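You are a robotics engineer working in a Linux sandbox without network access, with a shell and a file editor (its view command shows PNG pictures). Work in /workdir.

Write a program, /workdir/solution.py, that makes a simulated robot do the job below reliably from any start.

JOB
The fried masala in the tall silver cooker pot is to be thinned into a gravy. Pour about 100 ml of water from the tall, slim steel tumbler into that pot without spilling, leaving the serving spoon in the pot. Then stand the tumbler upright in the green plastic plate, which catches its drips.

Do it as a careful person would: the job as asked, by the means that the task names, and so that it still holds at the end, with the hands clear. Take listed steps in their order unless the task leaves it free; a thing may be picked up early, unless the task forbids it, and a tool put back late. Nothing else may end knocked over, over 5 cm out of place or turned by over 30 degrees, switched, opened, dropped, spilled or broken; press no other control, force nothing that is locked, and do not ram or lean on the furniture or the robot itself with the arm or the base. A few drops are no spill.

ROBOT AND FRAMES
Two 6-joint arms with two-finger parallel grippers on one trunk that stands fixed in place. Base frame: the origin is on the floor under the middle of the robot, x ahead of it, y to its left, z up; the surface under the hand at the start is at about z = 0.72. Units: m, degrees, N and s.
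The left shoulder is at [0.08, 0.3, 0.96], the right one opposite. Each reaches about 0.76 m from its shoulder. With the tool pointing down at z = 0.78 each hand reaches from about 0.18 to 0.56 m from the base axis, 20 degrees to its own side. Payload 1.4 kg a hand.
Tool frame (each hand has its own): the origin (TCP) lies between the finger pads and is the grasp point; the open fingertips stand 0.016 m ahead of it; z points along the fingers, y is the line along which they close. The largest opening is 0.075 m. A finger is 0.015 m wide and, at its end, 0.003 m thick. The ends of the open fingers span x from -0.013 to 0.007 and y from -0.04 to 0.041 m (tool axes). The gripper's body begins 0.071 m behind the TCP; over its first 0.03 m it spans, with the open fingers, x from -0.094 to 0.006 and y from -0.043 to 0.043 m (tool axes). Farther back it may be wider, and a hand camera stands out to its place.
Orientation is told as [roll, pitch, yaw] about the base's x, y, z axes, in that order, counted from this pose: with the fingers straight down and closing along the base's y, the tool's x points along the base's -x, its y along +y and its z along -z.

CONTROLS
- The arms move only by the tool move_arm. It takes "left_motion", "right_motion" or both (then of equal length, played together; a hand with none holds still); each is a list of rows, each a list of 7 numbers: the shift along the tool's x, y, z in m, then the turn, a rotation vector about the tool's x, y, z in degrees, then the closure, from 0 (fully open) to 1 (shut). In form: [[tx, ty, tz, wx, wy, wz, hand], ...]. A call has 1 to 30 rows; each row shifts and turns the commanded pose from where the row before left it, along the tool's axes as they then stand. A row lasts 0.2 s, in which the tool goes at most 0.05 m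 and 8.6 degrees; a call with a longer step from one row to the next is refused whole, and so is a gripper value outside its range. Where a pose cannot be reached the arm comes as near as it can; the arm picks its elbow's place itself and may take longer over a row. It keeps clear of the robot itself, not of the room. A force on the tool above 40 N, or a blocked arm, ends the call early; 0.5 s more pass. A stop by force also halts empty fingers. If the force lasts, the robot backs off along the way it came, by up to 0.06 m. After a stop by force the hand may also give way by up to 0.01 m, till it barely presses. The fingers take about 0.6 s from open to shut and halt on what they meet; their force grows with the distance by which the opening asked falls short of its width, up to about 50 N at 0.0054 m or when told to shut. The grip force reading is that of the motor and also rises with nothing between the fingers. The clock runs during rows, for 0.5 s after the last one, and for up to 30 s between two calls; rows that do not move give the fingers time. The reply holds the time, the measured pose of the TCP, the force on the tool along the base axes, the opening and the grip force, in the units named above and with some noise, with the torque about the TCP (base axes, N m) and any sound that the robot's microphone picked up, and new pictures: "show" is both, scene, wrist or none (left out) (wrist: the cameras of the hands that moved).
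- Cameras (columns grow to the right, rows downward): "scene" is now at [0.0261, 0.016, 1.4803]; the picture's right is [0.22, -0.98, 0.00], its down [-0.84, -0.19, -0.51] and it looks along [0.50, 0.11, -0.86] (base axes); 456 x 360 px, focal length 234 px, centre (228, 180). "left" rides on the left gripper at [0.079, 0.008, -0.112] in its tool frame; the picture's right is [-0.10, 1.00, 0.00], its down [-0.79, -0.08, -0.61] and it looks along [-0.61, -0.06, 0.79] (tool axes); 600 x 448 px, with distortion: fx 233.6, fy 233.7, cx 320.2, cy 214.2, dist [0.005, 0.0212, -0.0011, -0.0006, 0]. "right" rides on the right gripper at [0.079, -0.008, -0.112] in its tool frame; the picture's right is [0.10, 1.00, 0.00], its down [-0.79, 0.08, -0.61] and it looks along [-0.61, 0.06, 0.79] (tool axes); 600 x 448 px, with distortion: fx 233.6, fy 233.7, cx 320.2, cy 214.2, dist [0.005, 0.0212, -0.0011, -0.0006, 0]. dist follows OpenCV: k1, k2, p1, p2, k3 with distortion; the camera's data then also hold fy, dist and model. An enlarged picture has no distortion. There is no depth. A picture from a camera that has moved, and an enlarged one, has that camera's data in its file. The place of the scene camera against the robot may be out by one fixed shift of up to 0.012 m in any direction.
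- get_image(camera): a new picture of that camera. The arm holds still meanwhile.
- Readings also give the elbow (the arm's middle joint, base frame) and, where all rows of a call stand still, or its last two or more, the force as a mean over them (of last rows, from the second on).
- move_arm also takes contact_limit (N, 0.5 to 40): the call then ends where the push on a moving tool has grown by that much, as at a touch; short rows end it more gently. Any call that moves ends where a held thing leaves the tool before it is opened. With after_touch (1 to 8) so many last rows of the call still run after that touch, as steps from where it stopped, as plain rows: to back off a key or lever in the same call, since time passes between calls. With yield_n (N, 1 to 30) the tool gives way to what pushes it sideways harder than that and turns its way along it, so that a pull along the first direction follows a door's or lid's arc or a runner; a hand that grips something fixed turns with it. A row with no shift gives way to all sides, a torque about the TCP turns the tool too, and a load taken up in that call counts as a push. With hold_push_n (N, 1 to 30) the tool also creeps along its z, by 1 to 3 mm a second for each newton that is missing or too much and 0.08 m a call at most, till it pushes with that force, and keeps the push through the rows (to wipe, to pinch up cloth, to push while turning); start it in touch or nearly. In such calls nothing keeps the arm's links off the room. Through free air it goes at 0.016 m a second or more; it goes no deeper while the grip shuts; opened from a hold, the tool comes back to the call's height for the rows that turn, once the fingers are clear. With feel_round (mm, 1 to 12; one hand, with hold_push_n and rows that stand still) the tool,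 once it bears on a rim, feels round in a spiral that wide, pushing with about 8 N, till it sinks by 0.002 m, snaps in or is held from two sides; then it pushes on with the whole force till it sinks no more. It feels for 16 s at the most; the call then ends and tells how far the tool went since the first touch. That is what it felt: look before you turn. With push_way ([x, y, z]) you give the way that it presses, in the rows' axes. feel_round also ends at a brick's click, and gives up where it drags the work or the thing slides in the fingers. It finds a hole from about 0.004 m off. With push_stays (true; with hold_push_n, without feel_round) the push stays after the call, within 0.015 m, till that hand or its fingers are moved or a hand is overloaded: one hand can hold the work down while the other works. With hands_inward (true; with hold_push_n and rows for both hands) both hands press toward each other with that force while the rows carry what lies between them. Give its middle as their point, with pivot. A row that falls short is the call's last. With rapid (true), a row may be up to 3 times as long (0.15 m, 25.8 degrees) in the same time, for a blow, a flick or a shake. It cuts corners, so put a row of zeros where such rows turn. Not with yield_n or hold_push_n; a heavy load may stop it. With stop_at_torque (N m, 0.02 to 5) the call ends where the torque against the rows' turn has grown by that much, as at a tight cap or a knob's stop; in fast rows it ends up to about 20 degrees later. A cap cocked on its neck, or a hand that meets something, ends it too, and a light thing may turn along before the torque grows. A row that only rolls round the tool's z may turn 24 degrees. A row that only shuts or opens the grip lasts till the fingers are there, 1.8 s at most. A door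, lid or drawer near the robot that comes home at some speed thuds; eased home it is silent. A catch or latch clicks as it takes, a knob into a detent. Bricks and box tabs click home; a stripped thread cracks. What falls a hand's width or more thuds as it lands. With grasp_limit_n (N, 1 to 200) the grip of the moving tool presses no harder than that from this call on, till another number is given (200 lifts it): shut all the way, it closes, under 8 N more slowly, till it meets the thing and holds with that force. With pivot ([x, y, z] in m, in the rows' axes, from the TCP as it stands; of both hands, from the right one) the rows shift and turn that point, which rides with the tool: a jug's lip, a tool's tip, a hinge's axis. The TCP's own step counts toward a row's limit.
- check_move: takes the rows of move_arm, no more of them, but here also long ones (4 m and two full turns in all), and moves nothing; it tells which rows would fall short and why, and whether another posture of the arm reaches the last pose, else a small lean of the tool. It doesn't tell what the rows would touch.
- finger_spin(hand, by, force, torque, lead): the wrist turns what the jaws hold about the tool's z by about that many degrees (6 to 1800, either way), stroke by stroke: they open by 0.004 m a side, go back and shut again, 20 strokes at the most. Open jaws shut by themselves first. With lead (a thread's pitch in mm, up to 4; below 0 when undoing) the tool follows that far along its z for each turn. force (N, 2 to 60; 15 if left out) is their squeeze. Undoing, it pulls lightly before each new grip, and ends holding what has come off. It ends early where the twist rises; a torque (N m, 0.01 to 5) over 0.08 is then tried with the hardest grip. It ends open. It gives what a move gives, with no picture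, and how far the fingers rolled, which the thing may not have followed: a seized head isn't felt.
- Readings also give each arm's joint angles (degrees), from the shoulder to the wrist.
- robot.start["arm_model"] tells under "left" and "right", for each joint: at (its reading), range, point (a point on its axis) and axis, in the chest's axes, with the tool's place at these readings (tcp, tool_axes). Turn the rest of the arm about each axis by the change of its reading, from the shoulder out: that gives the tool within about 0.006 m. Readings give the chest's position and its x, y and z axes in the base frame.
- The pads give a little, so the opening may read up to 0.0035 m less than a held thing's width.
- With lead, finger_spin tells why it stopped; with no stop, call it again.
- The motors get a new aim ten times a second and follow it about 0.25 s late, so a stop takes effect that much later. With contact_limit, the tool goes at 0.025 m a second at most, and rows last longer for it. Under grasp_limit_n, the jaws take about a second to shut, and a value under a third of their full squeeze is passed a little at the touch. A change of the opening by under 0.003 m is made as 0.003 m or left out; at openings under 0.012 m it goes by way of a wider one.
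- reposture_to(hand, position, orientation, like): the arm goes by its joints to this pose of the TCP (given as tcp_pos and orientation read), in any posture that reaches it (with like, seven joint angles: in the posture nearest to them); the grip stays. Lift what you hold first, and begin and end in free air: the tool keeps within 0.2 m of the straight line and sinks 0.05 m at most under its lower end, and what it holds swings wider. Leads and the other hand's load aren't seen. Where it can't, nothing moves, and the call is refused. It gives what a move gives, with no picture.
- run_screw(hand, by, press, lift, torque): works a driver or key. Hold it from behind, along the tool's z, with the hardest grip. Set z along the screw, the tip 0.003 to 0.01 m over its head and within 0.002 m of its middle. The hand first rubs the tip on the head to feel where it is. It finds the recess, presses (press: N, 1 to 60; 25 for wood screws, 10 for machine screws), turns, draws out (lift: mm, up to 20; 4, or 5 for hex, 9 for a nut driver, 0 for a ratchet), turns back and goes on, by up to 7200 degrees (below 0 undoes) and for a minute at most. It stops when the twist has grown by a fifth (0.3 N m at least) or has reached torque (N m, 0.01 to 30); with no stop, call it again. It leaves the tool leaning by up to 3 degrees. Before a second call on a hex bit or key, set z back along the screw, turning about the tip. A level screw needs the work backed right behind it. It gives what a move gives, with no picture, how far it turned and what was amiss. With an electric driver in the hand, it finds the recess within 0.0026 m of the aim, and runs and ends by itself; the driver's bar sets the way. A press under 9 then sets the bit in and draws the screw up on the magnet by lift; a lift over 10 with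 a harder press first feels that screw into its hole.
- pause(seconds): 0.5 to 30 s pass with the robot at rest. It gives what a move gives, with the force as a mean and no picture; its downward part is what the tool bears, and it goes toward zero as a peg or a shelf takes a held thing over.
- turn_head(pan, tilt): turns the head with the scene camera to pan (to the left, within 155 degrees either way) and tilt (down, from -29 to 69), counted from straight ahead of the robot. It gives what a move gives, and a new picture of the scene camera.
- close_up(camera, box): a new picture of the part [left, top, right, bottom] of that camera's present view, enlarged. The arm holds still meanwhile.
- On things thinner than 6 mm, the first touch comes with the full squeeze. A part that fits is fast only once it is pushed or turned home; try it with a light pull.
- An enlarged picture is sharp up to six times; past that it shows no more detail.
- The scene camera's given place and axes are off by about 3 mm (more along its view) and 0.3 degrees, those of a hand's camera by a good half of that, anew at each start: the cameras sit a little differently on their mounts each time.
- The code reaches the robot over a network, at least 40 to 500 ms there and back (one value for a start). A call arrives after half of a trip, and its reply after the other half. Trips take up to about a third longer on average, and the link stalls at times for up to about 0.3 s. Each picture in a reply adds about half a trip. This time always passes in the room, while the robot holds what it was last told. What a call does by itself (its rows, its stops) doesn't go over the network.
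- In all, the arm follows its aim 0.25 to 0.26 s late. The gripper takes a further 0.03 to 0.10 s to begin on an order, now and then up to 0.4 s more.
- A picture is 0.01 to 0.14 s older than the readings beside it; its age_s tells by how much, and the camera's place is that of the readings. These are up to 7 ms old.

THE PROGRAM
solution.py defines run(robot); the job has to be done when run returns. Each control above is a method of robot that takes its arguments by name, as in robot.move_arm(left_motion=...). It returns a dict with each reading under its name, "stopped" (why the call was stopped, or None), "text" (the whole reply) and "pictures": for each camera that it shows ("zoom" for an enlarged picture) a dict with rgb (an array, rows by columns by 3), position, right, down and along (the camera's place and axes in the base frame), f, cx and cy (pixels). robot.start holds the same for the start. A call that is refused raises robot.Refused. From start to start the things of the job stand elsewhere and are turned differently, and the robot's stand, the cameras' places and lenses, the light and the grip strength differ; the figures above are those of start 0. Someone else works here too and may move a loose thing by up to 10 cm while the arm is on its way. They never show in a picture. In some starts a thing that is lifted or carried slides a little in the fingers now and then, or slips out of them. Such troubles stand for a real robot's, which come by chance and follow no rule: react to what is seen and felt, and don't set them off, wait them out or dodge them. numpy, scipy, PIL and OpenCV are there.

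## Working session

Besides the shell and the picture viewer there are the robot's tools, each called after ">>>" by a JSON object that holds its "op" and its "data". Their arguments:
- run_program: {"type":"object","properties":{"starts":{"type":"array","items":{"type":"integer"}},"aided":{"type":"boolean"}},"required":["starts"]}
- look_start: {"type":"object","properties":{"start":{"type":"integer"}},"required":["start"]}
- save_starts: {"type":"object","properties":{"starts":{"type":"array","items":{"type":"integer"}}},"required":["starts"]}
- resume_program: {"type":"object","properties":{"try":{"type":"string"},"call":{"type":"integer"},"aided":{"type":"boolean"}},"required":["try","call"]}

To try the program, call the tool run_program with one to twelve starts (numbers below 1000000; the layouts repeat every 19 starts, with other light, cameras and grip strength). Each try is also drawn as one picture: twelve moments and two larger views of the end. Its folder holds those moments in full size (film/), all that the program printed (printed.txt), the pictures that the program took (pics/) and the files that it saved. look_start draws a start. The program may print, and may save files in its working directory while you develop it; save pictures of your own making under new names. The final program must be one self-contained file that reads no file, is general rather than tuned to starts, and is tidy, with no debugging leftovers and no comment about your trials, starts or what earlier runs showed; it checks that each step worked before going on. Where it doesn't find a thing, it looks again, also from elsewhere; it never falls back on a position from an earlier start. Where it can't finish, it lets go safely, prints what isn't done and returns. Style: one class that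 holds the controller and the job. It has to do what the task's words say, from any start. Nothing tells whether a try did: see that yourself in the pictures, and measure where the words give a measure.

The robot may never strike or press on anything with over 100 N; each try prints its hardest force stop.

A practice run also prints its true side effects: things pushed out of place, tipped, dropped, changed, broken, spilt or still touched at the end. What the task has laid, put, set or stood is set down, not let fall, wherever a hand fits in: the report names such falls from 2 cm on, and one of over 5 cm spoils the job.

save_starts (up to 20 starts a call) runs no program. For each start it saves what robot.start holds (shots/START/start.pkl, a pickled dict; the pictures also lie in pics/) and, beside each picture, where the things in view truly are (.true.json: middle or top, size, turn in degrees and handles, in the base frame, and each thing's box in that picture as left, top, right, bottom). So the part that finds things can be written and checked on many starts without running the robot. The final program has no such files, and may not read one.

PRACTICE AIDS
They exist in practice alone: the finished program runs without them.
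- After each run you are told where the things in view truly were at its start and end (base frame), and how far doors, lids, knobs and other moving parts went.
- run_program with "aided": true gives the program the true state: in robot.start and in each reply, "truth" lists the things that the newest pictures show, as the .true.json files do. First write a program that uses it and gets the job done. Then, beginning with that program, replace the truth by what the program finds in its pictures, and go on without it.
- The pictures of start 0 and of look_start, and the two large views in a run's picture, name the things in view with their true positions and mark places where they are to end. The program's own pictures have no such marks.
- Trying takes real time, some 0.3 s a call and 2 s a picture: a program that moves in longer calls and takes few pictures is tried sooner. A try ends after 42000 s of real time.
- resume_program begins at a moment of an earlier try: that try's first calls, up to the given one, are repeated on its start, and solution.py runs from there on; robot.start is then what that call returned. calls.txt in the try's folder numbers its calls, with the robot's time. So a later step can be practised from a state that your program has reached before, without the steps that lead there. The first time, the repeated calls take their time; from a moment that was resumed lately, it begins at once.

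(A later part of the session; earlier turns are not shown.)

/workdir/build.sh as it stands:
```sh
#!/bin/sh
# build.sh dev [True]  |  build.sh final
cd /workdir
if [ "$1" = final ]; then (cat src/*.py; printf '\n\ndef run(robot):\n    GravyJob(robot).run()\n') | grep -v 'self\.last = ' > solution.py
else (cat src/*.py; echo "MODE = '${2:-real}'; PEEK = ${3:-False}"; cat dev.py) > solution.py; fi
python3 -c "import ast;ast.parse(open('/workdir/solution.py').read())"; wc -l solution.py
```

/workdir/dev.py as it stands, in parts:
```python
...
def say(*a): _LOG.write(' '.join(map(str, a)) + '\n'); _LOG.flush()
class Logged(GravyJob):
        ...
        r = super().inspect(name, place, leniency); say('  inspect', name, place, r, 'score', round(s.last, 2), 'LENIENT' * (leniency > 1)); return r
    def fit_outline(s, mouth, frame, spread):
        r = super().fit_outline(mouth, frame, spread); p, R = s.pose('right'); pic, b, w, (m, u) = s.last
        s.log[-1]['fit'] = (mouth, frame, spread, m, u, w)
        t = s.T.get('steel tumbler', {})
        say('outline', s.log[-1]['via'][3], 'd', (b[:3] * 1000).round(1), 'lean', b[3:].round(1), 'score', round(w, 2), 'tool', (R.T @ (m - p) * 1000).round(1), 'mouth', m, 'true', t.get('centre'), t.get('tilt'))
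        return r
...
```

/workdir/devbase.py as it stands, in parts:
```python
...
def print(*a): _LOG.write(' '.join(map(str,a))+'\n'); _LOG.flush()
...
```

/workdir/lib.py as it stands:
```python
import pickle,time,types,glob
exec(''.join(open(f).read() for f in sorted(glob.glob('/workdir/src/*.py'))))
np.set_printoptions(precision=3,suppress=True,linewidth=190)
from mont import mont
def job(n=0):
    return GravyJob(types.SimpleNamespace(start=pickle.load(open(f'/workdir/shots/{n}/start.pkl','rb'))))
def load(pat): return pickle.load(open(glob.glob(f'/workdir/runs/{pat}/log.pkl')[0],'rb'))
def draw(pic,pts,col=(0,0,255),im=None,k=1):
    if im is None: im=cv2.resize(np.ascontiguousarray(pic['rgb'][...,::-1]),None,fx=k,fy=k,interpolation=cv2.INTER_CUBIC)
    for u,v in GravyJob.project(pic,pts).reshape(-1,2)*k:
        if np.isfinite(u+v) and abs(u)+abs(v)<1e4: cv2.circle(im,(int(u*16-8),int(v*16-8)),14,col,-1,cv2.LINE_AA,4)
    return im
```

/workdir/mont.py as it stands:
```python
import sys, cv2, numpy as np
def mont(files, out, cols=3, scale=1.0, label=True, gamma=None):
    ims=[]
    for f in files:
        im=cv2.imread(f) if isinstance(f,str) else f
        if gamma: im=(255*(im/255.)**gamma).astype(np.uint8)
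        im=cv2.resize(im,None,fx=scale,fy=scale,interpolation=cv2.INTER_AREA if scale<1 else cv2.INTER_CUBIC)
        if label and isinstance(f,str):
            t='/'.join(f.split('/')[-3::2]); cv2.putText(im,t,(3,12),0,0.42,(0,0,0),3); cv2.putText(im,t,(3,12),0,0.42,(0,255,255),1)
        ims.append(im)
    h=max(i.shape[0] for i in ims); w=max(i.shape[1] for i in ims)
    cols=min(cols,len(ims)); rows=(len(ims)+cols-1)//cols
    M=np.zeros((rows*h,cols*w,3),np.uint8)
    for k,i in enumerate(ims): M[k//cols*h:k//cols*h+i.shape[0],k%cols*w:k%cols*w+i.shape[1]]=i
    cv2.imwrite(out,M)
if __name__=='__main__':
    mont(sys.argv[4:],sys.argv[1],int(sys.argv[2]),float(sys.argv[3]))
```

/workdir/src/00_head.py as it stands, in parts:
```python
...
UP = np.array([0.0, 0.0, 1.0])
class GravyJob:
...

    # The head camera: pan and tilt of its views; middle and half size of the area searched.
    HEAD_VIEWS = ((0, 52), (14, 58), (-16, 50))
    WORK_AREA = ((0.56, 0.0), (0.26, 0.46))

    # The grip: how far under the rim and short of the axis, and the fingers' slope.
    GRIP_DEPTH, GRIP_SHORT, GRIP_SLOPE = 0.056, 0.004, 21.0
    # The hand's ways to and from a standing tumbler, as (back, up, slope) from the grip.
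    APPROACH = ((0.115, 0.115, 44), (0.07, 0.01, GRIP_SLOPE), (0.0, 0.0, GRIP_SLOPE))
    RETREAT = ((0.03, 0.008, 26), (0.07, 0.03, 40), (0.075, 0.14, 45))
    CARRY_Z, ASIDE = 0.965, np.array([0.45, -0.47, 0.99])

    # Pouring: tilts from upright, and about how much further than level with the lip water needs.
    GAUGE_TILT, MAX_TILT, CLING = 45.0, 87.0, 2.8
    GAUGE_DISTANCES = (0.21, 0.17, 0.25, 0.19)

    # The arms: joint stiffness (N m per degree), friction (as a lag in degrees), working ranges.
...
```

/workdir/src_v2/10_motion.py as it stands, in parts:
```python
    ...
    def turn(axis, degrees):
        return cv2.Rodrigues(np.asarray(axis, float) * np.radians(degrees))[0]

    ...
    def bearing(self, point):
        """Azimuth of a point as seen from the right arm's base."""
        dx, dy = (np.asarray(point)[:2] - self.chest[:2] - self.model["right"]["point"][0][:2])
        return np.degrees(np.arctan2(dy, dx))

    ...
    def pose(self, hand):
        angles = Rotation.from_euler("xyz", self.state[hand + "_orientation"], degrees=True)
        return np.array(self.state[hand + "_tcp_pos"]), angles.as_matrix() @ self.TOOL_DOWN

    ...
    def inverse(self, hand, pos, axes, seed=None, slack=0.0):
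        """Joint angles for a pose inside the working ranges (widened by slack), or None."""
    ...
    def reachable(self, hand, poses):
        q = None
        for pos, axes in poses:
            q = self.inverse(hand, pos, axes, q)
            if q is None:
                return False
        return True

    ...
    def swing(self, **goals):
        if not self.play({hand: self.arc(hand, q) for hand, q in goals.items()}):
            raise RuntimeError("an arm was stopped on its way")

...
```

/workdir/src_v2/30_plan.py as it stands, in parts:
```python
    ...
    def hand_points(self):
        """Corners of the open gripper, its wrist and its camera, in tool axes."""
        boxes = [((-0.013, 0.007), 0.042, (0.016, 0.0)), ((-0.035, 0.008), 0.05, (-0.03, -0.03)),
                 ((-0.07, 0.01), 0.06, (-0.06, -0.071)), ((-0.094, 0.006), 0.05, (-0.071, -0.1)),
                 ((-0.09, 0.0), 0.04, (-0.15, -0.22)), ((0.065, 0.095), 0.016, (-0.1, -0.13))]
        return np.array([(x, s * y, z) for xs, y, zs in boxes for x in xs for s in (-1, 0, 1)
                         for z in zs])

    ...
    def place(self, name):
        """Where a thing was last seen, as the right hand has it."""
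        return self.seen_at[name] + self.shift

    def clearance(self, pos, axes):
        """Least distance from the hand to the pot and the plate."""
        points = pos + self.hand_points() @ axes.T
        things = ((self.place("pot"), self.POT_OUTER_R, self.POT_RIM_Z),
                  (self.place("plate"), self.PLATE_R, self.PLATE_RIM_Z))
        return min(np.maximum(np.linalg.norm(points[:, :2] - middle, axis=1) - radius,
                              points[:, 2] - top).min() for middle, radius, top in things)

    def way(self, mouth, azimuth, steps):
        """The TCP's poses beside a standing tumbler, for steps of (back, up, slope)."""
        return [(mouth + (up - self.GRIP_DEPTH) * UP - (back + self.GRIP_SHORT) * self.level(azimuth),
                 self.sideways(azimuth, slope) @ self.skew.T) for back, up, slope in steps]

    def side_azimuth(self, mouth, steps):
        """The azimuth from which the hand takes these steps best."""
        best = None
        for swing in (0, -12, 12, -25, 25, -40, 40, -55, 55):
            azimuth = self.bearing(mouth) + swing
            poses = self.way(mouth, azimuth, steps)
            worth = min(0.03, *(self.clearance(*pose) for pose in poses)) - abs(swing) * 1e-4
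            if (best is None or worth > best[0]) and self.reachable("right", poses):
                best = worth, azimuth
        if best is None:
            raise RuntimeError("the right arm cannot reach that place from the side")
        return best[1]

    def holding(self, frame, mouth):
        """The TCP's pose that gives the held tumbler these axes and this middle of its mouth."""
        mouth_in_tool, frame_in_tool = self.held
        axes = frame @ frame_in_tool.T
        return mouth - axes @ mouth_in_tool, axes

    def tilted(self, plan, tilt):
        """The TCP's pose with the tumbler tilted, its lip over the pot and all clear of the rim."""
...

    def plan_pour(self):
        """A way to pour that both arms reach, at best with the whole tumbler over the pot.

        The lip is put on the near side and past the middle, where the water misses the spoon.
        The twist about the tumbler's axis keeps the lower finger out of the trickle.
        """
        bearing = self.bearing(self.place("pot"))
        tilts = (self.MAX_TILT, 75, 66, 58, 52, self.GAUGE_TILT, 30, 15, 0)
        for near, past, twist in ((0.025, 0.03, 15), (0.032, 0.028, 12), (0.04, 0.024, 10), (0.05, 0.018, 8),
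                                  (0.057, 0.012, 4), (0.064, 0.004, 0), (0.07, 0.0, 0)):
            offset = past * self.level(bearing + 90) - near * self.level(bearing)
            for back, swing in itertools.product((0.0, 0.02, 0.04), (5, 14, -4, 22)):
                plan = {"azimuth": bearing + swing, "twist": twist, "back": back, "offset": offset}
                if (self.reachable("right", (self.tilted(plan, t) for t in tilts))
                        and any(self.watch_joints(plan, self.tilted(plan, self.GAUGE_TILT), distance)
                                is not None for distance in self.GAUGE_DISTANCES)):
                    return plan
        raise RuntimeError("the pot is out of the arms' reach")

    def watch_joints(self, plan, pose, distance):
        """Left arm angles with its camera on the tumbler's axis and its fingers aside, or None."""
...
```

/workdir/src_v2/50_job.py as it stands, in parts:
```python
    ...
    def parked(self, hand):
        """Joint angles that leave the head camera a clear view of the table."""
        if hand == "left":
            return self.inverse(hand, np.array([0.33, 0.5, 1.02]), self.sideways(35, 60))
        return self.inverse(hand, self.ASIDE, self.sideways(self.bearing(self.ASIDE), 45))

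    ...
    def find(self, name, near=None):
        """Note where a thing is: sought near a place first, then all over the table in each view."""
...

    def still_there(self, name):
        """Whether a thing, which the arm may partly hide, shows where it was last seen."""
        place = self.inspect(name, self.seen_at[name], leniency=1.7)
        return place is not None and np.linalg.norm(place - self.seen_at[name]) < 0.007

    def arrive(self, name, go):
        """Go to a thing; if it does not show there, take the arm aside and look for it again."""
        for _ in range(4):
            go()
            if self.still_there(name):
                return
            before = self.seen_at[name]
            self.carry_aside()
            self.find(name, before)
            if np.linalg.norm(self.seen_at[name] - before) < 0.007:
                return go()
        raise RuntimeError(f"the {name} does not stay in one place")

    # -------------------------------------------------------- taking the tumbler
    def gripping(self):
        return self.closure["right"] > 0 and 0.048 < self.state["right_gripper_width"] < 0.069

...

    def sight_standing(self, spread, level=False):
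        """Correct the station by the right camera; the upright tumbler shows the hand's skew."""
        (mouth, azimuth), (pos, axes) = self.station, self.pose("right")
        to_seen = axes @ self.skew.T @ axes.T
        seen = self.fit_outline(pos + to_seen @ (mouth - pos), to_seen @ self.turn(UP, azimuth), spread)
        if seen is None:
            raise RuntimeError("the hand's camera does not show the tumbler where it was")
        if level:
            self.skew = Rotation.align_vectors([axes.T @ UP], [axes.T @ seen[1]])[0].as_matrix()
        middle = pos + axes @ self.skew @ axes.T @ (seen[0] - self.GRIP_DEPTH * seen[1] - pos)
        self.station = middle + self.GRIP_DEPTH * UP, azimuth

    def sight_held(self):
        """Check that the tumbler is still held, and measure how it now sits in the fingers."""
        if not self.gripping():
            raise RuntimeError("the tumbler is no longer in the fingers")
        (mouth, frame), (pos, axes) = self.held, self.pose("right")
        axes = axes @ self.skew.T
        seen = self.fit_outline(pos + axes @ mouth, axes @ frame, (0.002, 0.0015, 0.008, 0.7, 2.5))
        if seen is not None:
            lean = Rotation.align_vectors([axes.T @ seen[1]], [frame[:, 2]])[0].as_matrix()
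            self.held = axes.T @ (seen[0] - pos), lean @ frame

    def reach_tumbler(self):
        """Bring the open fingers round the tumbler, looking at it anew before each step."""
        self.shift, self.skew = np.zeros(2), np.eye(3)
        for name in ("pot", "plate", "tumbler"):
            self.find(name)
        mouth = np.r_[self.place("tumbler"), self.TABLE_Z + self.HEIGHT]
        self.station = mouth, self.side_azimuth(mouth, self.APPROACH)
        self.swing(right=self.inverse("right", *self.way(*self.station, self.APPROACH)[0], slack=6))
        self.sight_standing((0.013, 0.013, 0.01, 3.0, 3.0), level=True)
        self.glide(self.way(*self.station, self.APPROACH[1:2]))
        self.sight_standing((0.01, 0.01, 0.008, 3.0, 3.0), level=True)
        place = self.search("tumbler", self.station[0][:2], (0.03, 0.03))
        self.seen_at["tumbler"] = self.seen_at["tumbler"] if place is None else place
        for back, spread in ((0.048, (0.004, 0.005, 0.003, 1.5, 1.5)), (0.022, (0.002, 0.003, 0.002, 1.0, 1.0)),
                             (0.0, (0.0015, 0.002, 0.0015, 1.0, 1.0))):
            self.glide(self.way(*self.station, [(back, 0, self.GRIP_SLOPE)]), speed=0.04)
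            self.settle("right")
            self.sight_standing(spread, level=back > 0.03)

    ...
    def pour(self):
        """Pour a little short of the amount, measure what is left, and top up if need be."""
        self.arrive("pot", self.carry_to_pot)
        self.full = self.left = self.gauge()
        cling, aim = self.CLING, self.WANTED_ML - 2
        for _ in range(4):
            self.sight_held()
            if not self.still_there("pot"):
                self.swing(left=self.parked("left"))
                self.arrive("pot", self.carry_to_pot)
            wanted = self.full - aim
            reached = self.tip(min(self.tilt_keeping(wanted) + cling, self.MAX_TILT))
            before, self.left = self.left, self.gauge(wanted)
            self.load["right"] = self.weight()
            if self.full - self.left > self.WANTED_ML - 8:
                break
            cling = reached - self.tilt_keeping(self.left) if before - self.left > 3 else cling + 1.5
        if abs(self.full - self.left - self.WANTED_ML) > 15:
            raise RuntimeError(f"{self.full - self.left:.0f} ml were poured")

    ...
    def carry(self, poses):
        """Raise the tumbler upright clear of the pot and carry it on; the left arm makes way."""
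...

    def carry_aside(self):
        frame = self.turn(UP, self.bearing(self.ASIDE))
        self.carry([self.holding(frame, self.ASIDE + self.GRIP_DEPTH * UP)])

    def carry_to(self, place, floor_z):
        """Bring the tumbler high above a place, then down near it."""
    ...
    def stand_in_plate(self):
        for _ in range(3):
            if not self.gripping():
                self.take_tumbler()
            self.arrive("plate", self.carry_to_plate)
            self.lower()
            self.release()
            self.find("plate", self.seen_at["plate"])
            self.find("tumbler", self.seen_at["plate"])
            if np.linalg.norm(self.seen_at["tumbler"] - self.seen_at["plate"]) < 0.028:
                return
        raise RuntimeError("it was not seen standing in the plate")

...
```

View /workdir/pics/a.png

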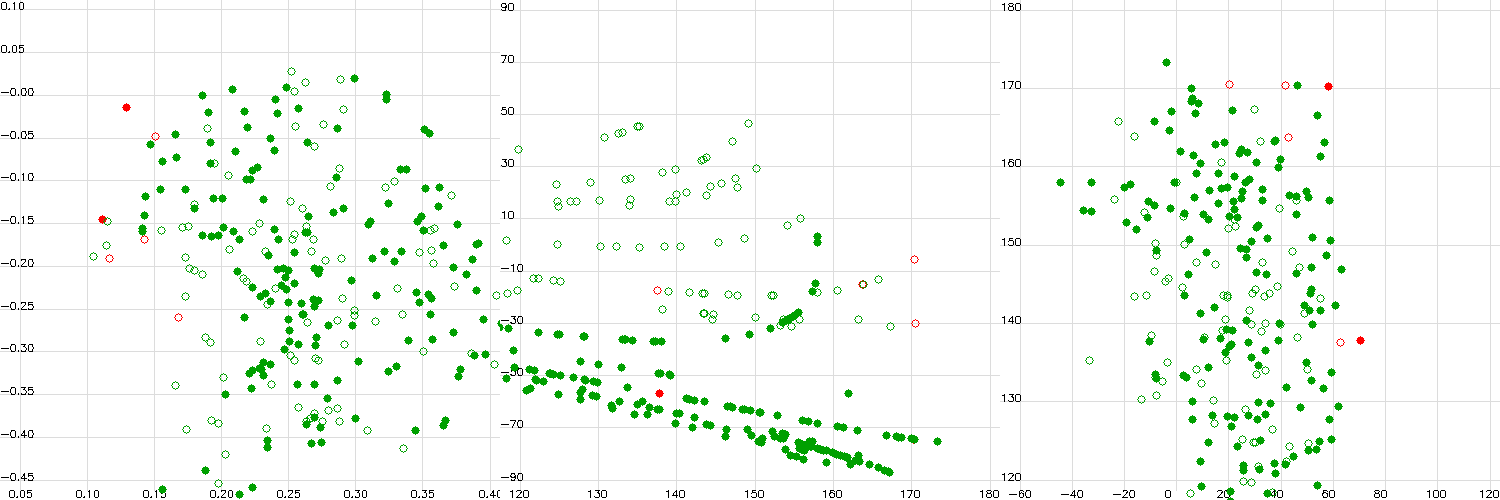

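```bash
cd /workdir; cat > t21.py <<'E'
from lib import *
D=pickle.load(open('runs/016_start13/probe.pkl','rb')); J=job(13)
print(np.array(J.model['right']['point']), J.model['right']['tcp'])
S=np.array([.08,-.3,.96])
rows=[]
for d in D:
    W=d[3]-0.2*d[4][:,2]; b='body' in d[-1]
    if b or W[0]<.16 or d[5][2]>162: rows.append((b,W.round(3),round(np.linalg.norm(W-S),3),d[5].round(),d[2][2]))
for r in sorted(rows,key=lambda r:r[2]): print(r)
L=load('015_start13'); e=[e for e in L if 'fit' in e][0]; print(e['read']['right_joint angles'], e['read']['right_tcp_pos'])
J.state=e['read']; p,R=J.pose('right'); print(p-.2*R[:,2])
E
python3 t21.py; grep -h right_ runs/015_start13/calls.txt | tail -2 | cut -c1-300
python3 - <<'E'
import json,glob
for n in range(19):
    t=json.load(open(glob.glob(f'/workdir/shots/{n}/pics/*scene.true.json')[0]))
    t=t if isinstance(t,list) else t.get('things',t)
    print(n,[(x['name'][:8],x.get('centre',x.get('middle'))[:2]) for x in t if x['name'] in ('steel tumbler','pressure cooker pot','green plastic plate')])
E
```

```text
[[ 0.06  -0.3   -0.041]
 [ 0.08  -0.3    0.   ]
 [ 0.08  -0.3    0.   ]
 [ 0.199 -0.3    0.236]
 [ 0.441 -0.299  0.165]
 [ 0.481 -0.299  0.091]
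 [ 0.441 -0.299  0.056]] [0.3979, -0.2986, -0.0753]
(True, array([ 0.168, -0.26 ,  0.951]), np.float64(0.097), array([ 20., -11., 170., -30.,  90.,   0.]), 40)
(False, array([ 0.173, -0.235,  0.951]), np.float64(0.114), array([ 30.,  -6., 167., -31.,  90.,   0.]), 40)
(True, array([ 0.117, -0.191,  0.951]), np.float64(0.116), array([ 42., -19., 170.,  -5., 129.,  43.]), 40)
(False, array([ 0.174, -0.391,  0.951]), np.float64(0.131), array([-22., -10., 166., -13.,  54., -37.]), 40)
(False, array([ 0.192, -0.38 ,  0.951]), np.float64(0.138), array([-16.,  -7., 164., -15.,  55., -36.]), 40)
(False, array([ 0.177, -0.202,  0.951]), np.float64(0.138), array([ 32.,  -2., 163., -29., 107.,  15.]), 40)
(True, array([ 0.142, -0.169,  0.951]), np.float64(0.146), array([ 43.,  -7., 164., -15., 125.,  36.]), 40)
(False, array([ 0.105, -0.189,  1.065]), np.float64(0.155), array([ 44., -37., 149.,  47., 122.,  54.]), 52)
(False, array([ 0.203, -0.35 ,  0.874]), np.float64(0.158), array([ -4.,  27., 173., -75.,  39., -29.]), 21)
(False, array([ 0.114, -0.175,  1.065]), np.float64(0.166), array([ 47., -31., 147.,  40., 120.,  48.]), 52)
(False, array([ 0.221, -0.325,  0.874]), np.float64(0.167), array([ -2.,  33., 167., -87.,  67.,  -9.]), 21)
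(False, array([ 0.217, -0.26 ,  0.874]), np.float64(0.167), array([ 21.,  33., 167., -87.,  67.,  -9.]), 21)
(False, array([ 0.223, -0.322,  0.874]), np.float64(0.168), array([  6.,  27., 170., -74.,  41., -26.]), 21)
(False, array([ 0.223, -0.343,  0.874]), np.float64(0.172), array([ -8.,  32., 166., -85.,  68.,  -9.]), 21)
(False, array([ 0.228, -0.319,  0.874]), np.float64(0.173), array([  6.,  27., 169., -74.,  42., -25.]), 21)
(False, array([ 0.23 , -0.321,  0.874]), np.float64(0.174), array([  6.,  28., 168., -74.,  42., -25.]), 21)
(False, array([ 0.231, -0.313,  0.874]), np.float64(0.175), array([  8.,  28., 168., -74.,  42., -25.]), 21)
(False, array([ 0.231, -0.327,  0.874]), np.float64(0.176), array([ -3.,  32., 165., -84.,  68.,  -9.]), 21)
(False, array([ 0.142, -0.159,  0.874]), np.float64(0.176), array([ 46.,  27., 170., -74., 139.,  26.]), 21)
(False, array([ 0.236, -0.314,  0.874]), np.float64(0.179), array([  7.,  28., 167., -73.,  43., -24.]), 21)
(False, array([ 0.141, -0.156,  0.874]), np.float64(0.179), array([ 54.,  33., 167., -86., 113.,   9.]), 21)
(True, array([ 0.111, -0.145,  0.874]), np.float64(0.18), array([ 58.,  27., 170., -74., 139.,  26.]), 21)
(False, array([ 0.223, -0.225,  0.874]), np.float64(0.183), array([ 25.,  33., 162., -84.,  90.,   0.]), 21)
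(False, array([ 0.229, -0.235,  0.874]), np.float64(0.184), array([ 15.,  32., 163., -82., 112.,   9.]), 21)
(False, array([ 0.212, -0.206,  0.874]), np.float64(0.184), array([ 38.,  32., 163., -83.,  68.,  -9.]), 21)
(False, array([ 0.115, -0.147,  1.065]), np.float64(0.189), array([ 55., -23., 143.,  32., 118.,  42.]), 52)
(False, array([ 0.143, -0.14 ,  0.874]), np.float64(0.192), array([ 57.,  32., 163., -83., 112.,   9.]), 21)
(False, array([ 0.156, -0.158,  1.065]), np.float64(0.192), array([ 49., -17., 141.,  20., 103.,  18.]), 52)
(False, array([ 0.25 , -0.275,  0.874]), np.float64(0.193), array([ 18.,  28., 163., -71.,  45., -23.]), 21)
(False, array([ 0.186, -0.164,  0.864]), np.float64(0.197), array([ 37.,  34., 163., -81., 128.,  17.]), 21)
(False, array([ 0.156, -0.461,  0.874]), np.float64(0.198), array([-44.,  16., 158.,   3.,  21., -87.]), 21)
(False, array([ 0.144, -0.119,  0.874]), np.float64(0.211), array([ 55.,  29., 161., -70., 134.,  22.]), 21)
(False, array([ 0.155, -0.11 ,  0.874]), np.float64(0.221), array([ 59.,  33., 156., -76., 111.,   8.]), 21)
(False, array([ 0.156, -0.077,  0.874]), np.float64(0.251), array([ 59.,  32., 151., -64., 131.,  19.]), 21)
(True, array([ 0.151, -0.049,  0.951]), np.float64(0.261), array([ 63.,  17., 138., -17., 119.,  27.]), 40)
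(False, array([ 0.147, -0.057,  0.874]), np.float64(0.266), array([ 63.,  33., 147., -62., 130.,  19.]), 21)
(True, array([ 0.129, -0.015,  0.874]), np.float64(0.302), array([ 70.,  36., 138., -57., 128.,  17.]), 21)
[52.4, -8.7, 0.0, 137.2, 15.3, 120.6, 35.1] [0.3026, -0.0881, 0.9087]
[ 0.16  -0.106  1.048]
0 [('steel tu', [0.542, 0.008]), ('pressure', [0.58, 0.25]), ('green pl', [0.539, -0.197])]
1 [('steel tu', [0.64, -0.043]), ('pressure', [0.58, 0.15]), ('green pl', [0.475, -0.247])]
2 [('steel tu', [0.678, -0.045]), ('pressure', [0.58, 0.2]), ('green pl', [0.492, -0.173])]
3 [('steel tu', [0.523, -0.022]), ('pressure', [0.58, 0.2]), ('green pl', [0.56, -0.178])]
4 [('steel tu', [0.649, -0.09]), ('pressure', [0.58, 0.15]), ('green pl', [0.533, -0.307])]
5 [('steel tu', [0.51, -0.008]), ('pressure', [0.58, 0.2]), ('green pl', [0.533, -0.204])]
6 [('steel tu', [0.705, 0.012]), ('pressure', [0.63, 0.25]), ('green pl', [0.563, -0.223])]
7 [('steel tu', [0.514, -0.024]), ('pressure', [0.58, 0.2]), ('green pl', [0.477, -0.256])]
8 [('steel tu', [0.53, -0.03]), ('pressure', [0.58, 0.2]), ('green pl', [0.532, -0.263])]
9 [('steel tu', [0.417, 0.053]), ('pressure', [0.53, 0.25]), ('green pl', [0.537, -0.173])]
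10 [('steel tu', [0.587, 0.052]), ('pressure', [0.58, 0.25]), ('green pl', [0.514, -0.22])]
11 [('steel tu', [0.56, 0.036]), ('pressure', [0.63, 0.25]), ('green pl', [0.583, -0.18])]
12 [('steel tu', [0.51, 0.035]), ('pressure', [0.58, 0.2]), ('green pl', [0.496, -0.228])]
13 [('steel tu', [0.424, -0.067]), ('pressure', [0.53, 0.2]), ('green pl', [0.473, -0.251])]
14 [('steel tu', [0.564, -0.002]), ('pressure', [0.63, 0.2]), ('green pl', [0.548, -0.149])]
15 [('steel tu', [0.496, 0.045]), ('pressure', [0.58, 0.25]), ('green pl', [0.568, -0.235])]
16 [('steel tu', [0.573, -0.004]), ('pressure', [0.58, 0.25]), ('green pl', [0.553, -0.247])]
17 [('steel tu', [0.554, 0.017]), ('pressure', [0.58, 0.2]), ('green pl', [0.569, -0.342])]
18 [('steel tu', [0.644, -0.075]), ('pressure', [0.58, 0.25]), ('green pl', [0.527, -0.258])]
```

```bash
cd /workdir; python3 - <<'E'
def sub(f,a,b):
    s=open(f).read(); assert s.count(a)==1,(f,a,s.count(a)); open(f,'w').write(s.replace(a,b))
sub('src/00_head.py','(0.115, 0.115, 44)','(0.115, 0.115, 51)')
sub('src/30_plan.py','''        """Least distance from the hand to the pot and the plate."""
        points = pos + self.hand_points() @ axes.T
''','''        """Least room from the hand to the pot and the plate, and from the wrist to the robot."""
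        points, wrist = pos + self.hand_points() @ axes.T, pos - 0.2 * axes[:, 2] - self.chest
        own = min(wrist[0] - 0.175, np.linalg.norm(wrist - self.model["right"]["point"][1]) - 0.125)
''')
sub('src/30_plan.py','''        return min(np.maximum(np.linalg.norm(points[:, :2] - middle, axis=1) - radius,
                              points[:, 2] - top).min() for middle, radius, top in things)''','''        return min(own, *(np.maximum(np.linalg.norm(points[:, :2] - middle, axis=1) - radius,
                                     points[:, 2] - top).min() for middle, radius, top in things))''')
sub('src/30_plan.py','for swing in (0, -12, 12, -25, 25, -40, 40, -55, 55):','for swing in (0, 12, -12, 25, -25, 35, -35, 45, -45, 55, -55):')
sub('src/30_plan.py','''    def plan_pour(self):''','''    def can_pour(self, plan):
        """Whether the right arm reaches all tilts of a plan, and the left one a place to watch from."""
        tilts = (self.MAX_TILT, 75, 66, 58, 52, self.GAUGE_TILT, 30, 15, 0)
        return (self.reachable("right", (self.tilted(plan, tilt) for tilt in tilts))
                and any(self.watch_joints(plan, self.tilted(plan, self.GAUGE_TILT), distance) is not None
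                        for distance in self.GAUGE_DISTANCES))

    def plan_pour(self):''')
sub('src/30_plan.py','''        tilts = (self.MAX_TILT, 75, 66, 58, 52, self.GAUGE_TILT, 30, 15, 0)
        for near''','''        for near''')
sub('src/30_plan.py','''                if (self.reachable("right", (self.tilted(plan, t) for t in tilts))
                        and any(self.watch_joints(plan, self.tilted(plan, self.GAUGE_TILT), distance)
                                is not None for distance in self.GAUGE_DISTANCES)):
''','''                if self.can_pour(plan):
''')
sub('src/50_job.py','''    def arrive(self, name, go):
        """Go to a thing; if it does not show there, take the arm aside and look for it again."""
        for _ in range(4):
            go()
            if self.still_there(name):
                return
            before = self.seen_at[name]
            self.carry_aside()
            self.find(name, before)
            if np.linalg.norm(self.seen_at[name] - before) < 0.007:
                return go()
        raise RuntimeError(f"the {name} does not stay in one place")
''','''    def arrive(self, go, *names):
        """Make a move; if these things then do not show, take the arm aside and look for them again."""
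        for _ in range(4):
            go()
            missing = {name: self.seen_at[name] for name in names if not self.still_there(name)}
            if not missing:
                return
            self.make_way()
            for name, before in missing.items():
                self.find(name, before)
            if all(np.linalg.norm(self.seen_at[name] - missing[name]) < 0.007 for name in missing):
                return go()
        raise RuntimeError("the things do not stay in one place")

    def make_way(self):
        """Take the arms, with what they hold, out of the head camera's view of the table."""
        if self.gripping():
            self.carry([self.holding(self.turn(UP, self.bearing(self.ASIDE)), self.ASIDE + self.GRIP_DEPTH * UP)])
        else:
            self.swing(right=self.parked("right"))
''')
sub('src/50_job.py','''    def carry_aside(self):
        frame = self.turn(UP, self.bearing(self.ASIDE))
        self.carry([self.holding(frame, self.ASIDE + self.GRIP_DEPTH * UP)])

''','')
sub('src/50_job.py','def sight_standing(self, spread, level=False):','def sight_standing(self, spread, level, least=0.33):')
sub('src/50_job.py','''        seen = self.fit_outline(pos + to_seen @ (mouth - pos), to_seen @ self.turn(UP, azimuth), spread)''',
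 '''        seen = self.fit_outline(pos + to_seen @ (mouth - pos), to_seen @ self.turn(UP, azimuth), spread, least)''')
sub('src/50_job.py','(0.002, 0.0015, 0.008, 0.7, 2.5))','(0.002, 0.0015, 0.008, 0.7, 2.5), 0.27)')
sub('src/50_job.py','''    def reach_tumbler(self):''','''    def hover(self):
        mouth = np.r_[self.place("tumbler"), self.TABLE_Z + self.HEIGHT]
        self.station = mouth, self.side_azimuth(mouth, self.APPROACH)
        self.swing(right=self.inverse("right", *self.way(*self.station, self.APPROACH)[0], slack=6))

    def reach_tumbler(self):''')
sub('src/50_job.py','''        mouth = np.r_[self.place("tumbler"), self.TABLE_Z + self.HEIGHT]
        self.station = mouth, self.side_azimuth(mouth, self.APPROACH)
        self.swing(right=self.inverse("right", *self.way(*self.station, self.APPROACH)[0], slack=6))
        self.sight_standing((0.013, 0.013, 0.01, 3.0, 3.0), level=True)
''','''        self.arrive(self.hover, "pot", "plate", "tumbler")
        self.sight_standing((0.012, 0.015, 0.017, 3.0, 4.0), level=True, least=0.24)
''')
sub('src/50_job.py','''        self.arrive("pot", self.carry_to_pot)
        self.full''','''        self.arrive(self.carry_to_pot, "pot")
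        self.full''')
sub('src/50_job.py','''            if not self.still_there("pot"):
                self.swing(left=self.parked("left"))
                self.arrive("pot", self.carry_to_pot)''','''            if not (self.still_there("pot") and self.can_pour(self.plan)):
                self.swing(left=self.parked("left"))
                self.arrive(self.carry_to_pot, "pot")''')
sub('src/50_job.py','self.arrive("plate", self.carry_to_plate)','self.arrive(self.carry_to_plate, "plate")')
sub('dev.py','''    def fit_outline(s, mouth, frame, spread):
        r = super().fit_outline(mouth, frame, spread)''','''    def fit_outline(s, mouth, frame, spread, least):
        r = super().fit_outline(mouth, frame, spread, least)''')
sub('dev.py','''    def still_there(s''','''    def side_azimuth(s, mouth, steps):
        r = super().side_azimuth(mouth, steps); say('swing', round(r - s.bearing(mouth)), 'room', round(min(s.clearance(*p) for p in s.way(mouth, r, steps)), 3)); return r
    def make_way(s):
        say('MAKEWAY'); super().make_way()
    def still_there(s''')
E
cat > t22.py <<'E'
from lib import *
import json
J=job(0); J.aim={h:J.parked(h) for h in J.aim}
def sw(m,steps):
    try: a=J.side_azimuth(m,steps)
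    except RuntimeError: return None
    return round(a-J.bearing(m)), int(1000*min(J.clearance(*p) for p in J.way(m,a,steps)))
for n in range(19):
    t=json.load(open(glob.glob(f'/workdir/shots/{n}/pics/*scene.true.json')[0])); t=t if isinstance(t,list) else t.get('things',t)
    T={x['name']:np.array(x.get('centre',x.get('middle'))[:2]) for x in t}
    J.seen_at={'pot':T['pressure cooker pot'],'plate':T['green plastic plate']}; c=T['steel tumbler']
    print(n,sw(np.r_[c,.848],J.APPROACH),'plate',sw(np.r_[J.seen_at['plate'],.852],J.APPROACH[-1:]+J.RETREAT),'moved',[sw(np.r_[c+d,.848],J.APPROACH) for d in ((-.08,0),(.08,0),(0,-.08))],'plate moved',[sw(np.r_[J.seen_at['plate']+d,.852],J.APPROACH[-1:]+J.RETREAT) for d in ((-.09,0),(0,-.09))])
E
python3 t22.py
```

```text
0 (0, 56) plate (0, 40) moved [(0, 69), (0, 44), (0, 35)] plate moved [(0, 31), (0, 44)]
1 (-12, 29) plate (0, 40) moved [(0, 37), (0, 32), (-25, 49)] plate moved [(35, 44), (0, 44)]
2 (-25, 40) plate (0, 40) moved [(-25, 32), None, (45, 42)] plate moved [(25, 41), (0, 44)]
3 (0, 44) plate (0, 40) moved [(0, 56), (-12, 46), (0, 40)] plate moved [(0, 44), (0, 44)]
4 (0, 66) plate (0, 40) moved [(0, 65), (0, 54), (-12, 40)] plate moved [(25, 44), (0, 44)]
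5 (0, 56) plate (0, 40) moved [(0, 50), (0, 48), (0, 40)] plate moved [(12, 34), (0, 44)]
6 (0, 53) plate (0, 40) moved [(0, 66), None, (-12, 38)] plate moved [(0, 44), (0, 44)]
7 (0, 66) plate (0, 40) moved [(0, 49), (0, 56), (0, 32)] plate moved [(35, 44), (0, 44)]
8 (0, 69) plate (0, 40) moved [(0, 60), (0, 66), (0, 40)] plate moved [(25, 44), (0, 44)]
9 (0, 56) plate (0, 40) moved [(12, 47), (0, 48), (0, 34)] plate moved [(0, 36), (0, 44)]
10 (0, 41) plate (0, 40) moved [(0, 64), (0, 52), (0, 41)] plate moved [(25, 44), (0, 44)]
11 (0, 65) plate (0, 40) moved [(0, 93), (0, 56), (0, 40)] plate moved [(0, 44), (0, 44)]
12 (0, 34) plate (0, 40) moved [(0, 61), (12, 11), (0, 50)] plate moved [(25, 32), (0, 44)]
13 (12, 50) plate (0, 40) moved [(35, 65), (0, 50), (25, 38)] plate moved [(35, 43), (0, 43)]
14 (-12, 40) plate (0, 40) moved [(0, 42), (-25, 32), (-25, 38)] plate moved [(0, 44), (0, 44)]
15 (0, 76) plate (0, 40) moved [(0, 53), (0, 49), (0, 69)] plate moved [(0, 44), (0, 44)]
16 (0, 74) plate (0, 40) moved [(0, 95), (0, 74), (0, 46)] plate moved [(0, 34), (0, 44)]
17 (0, 30) plate (0, 40) moved [(0, 70), (0, 33), (0, 107)] plate moved [(0, 44), (0, 41)]
18 (0, 33) plate (0, 40) moved [(0, 50), (-12, 62), (-25, 30)] plate moved [(25, 44), (0, 44)]
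```

```bash
cd /workdir; ./build.sh dev dry
```

```text
1028 solution.py
```

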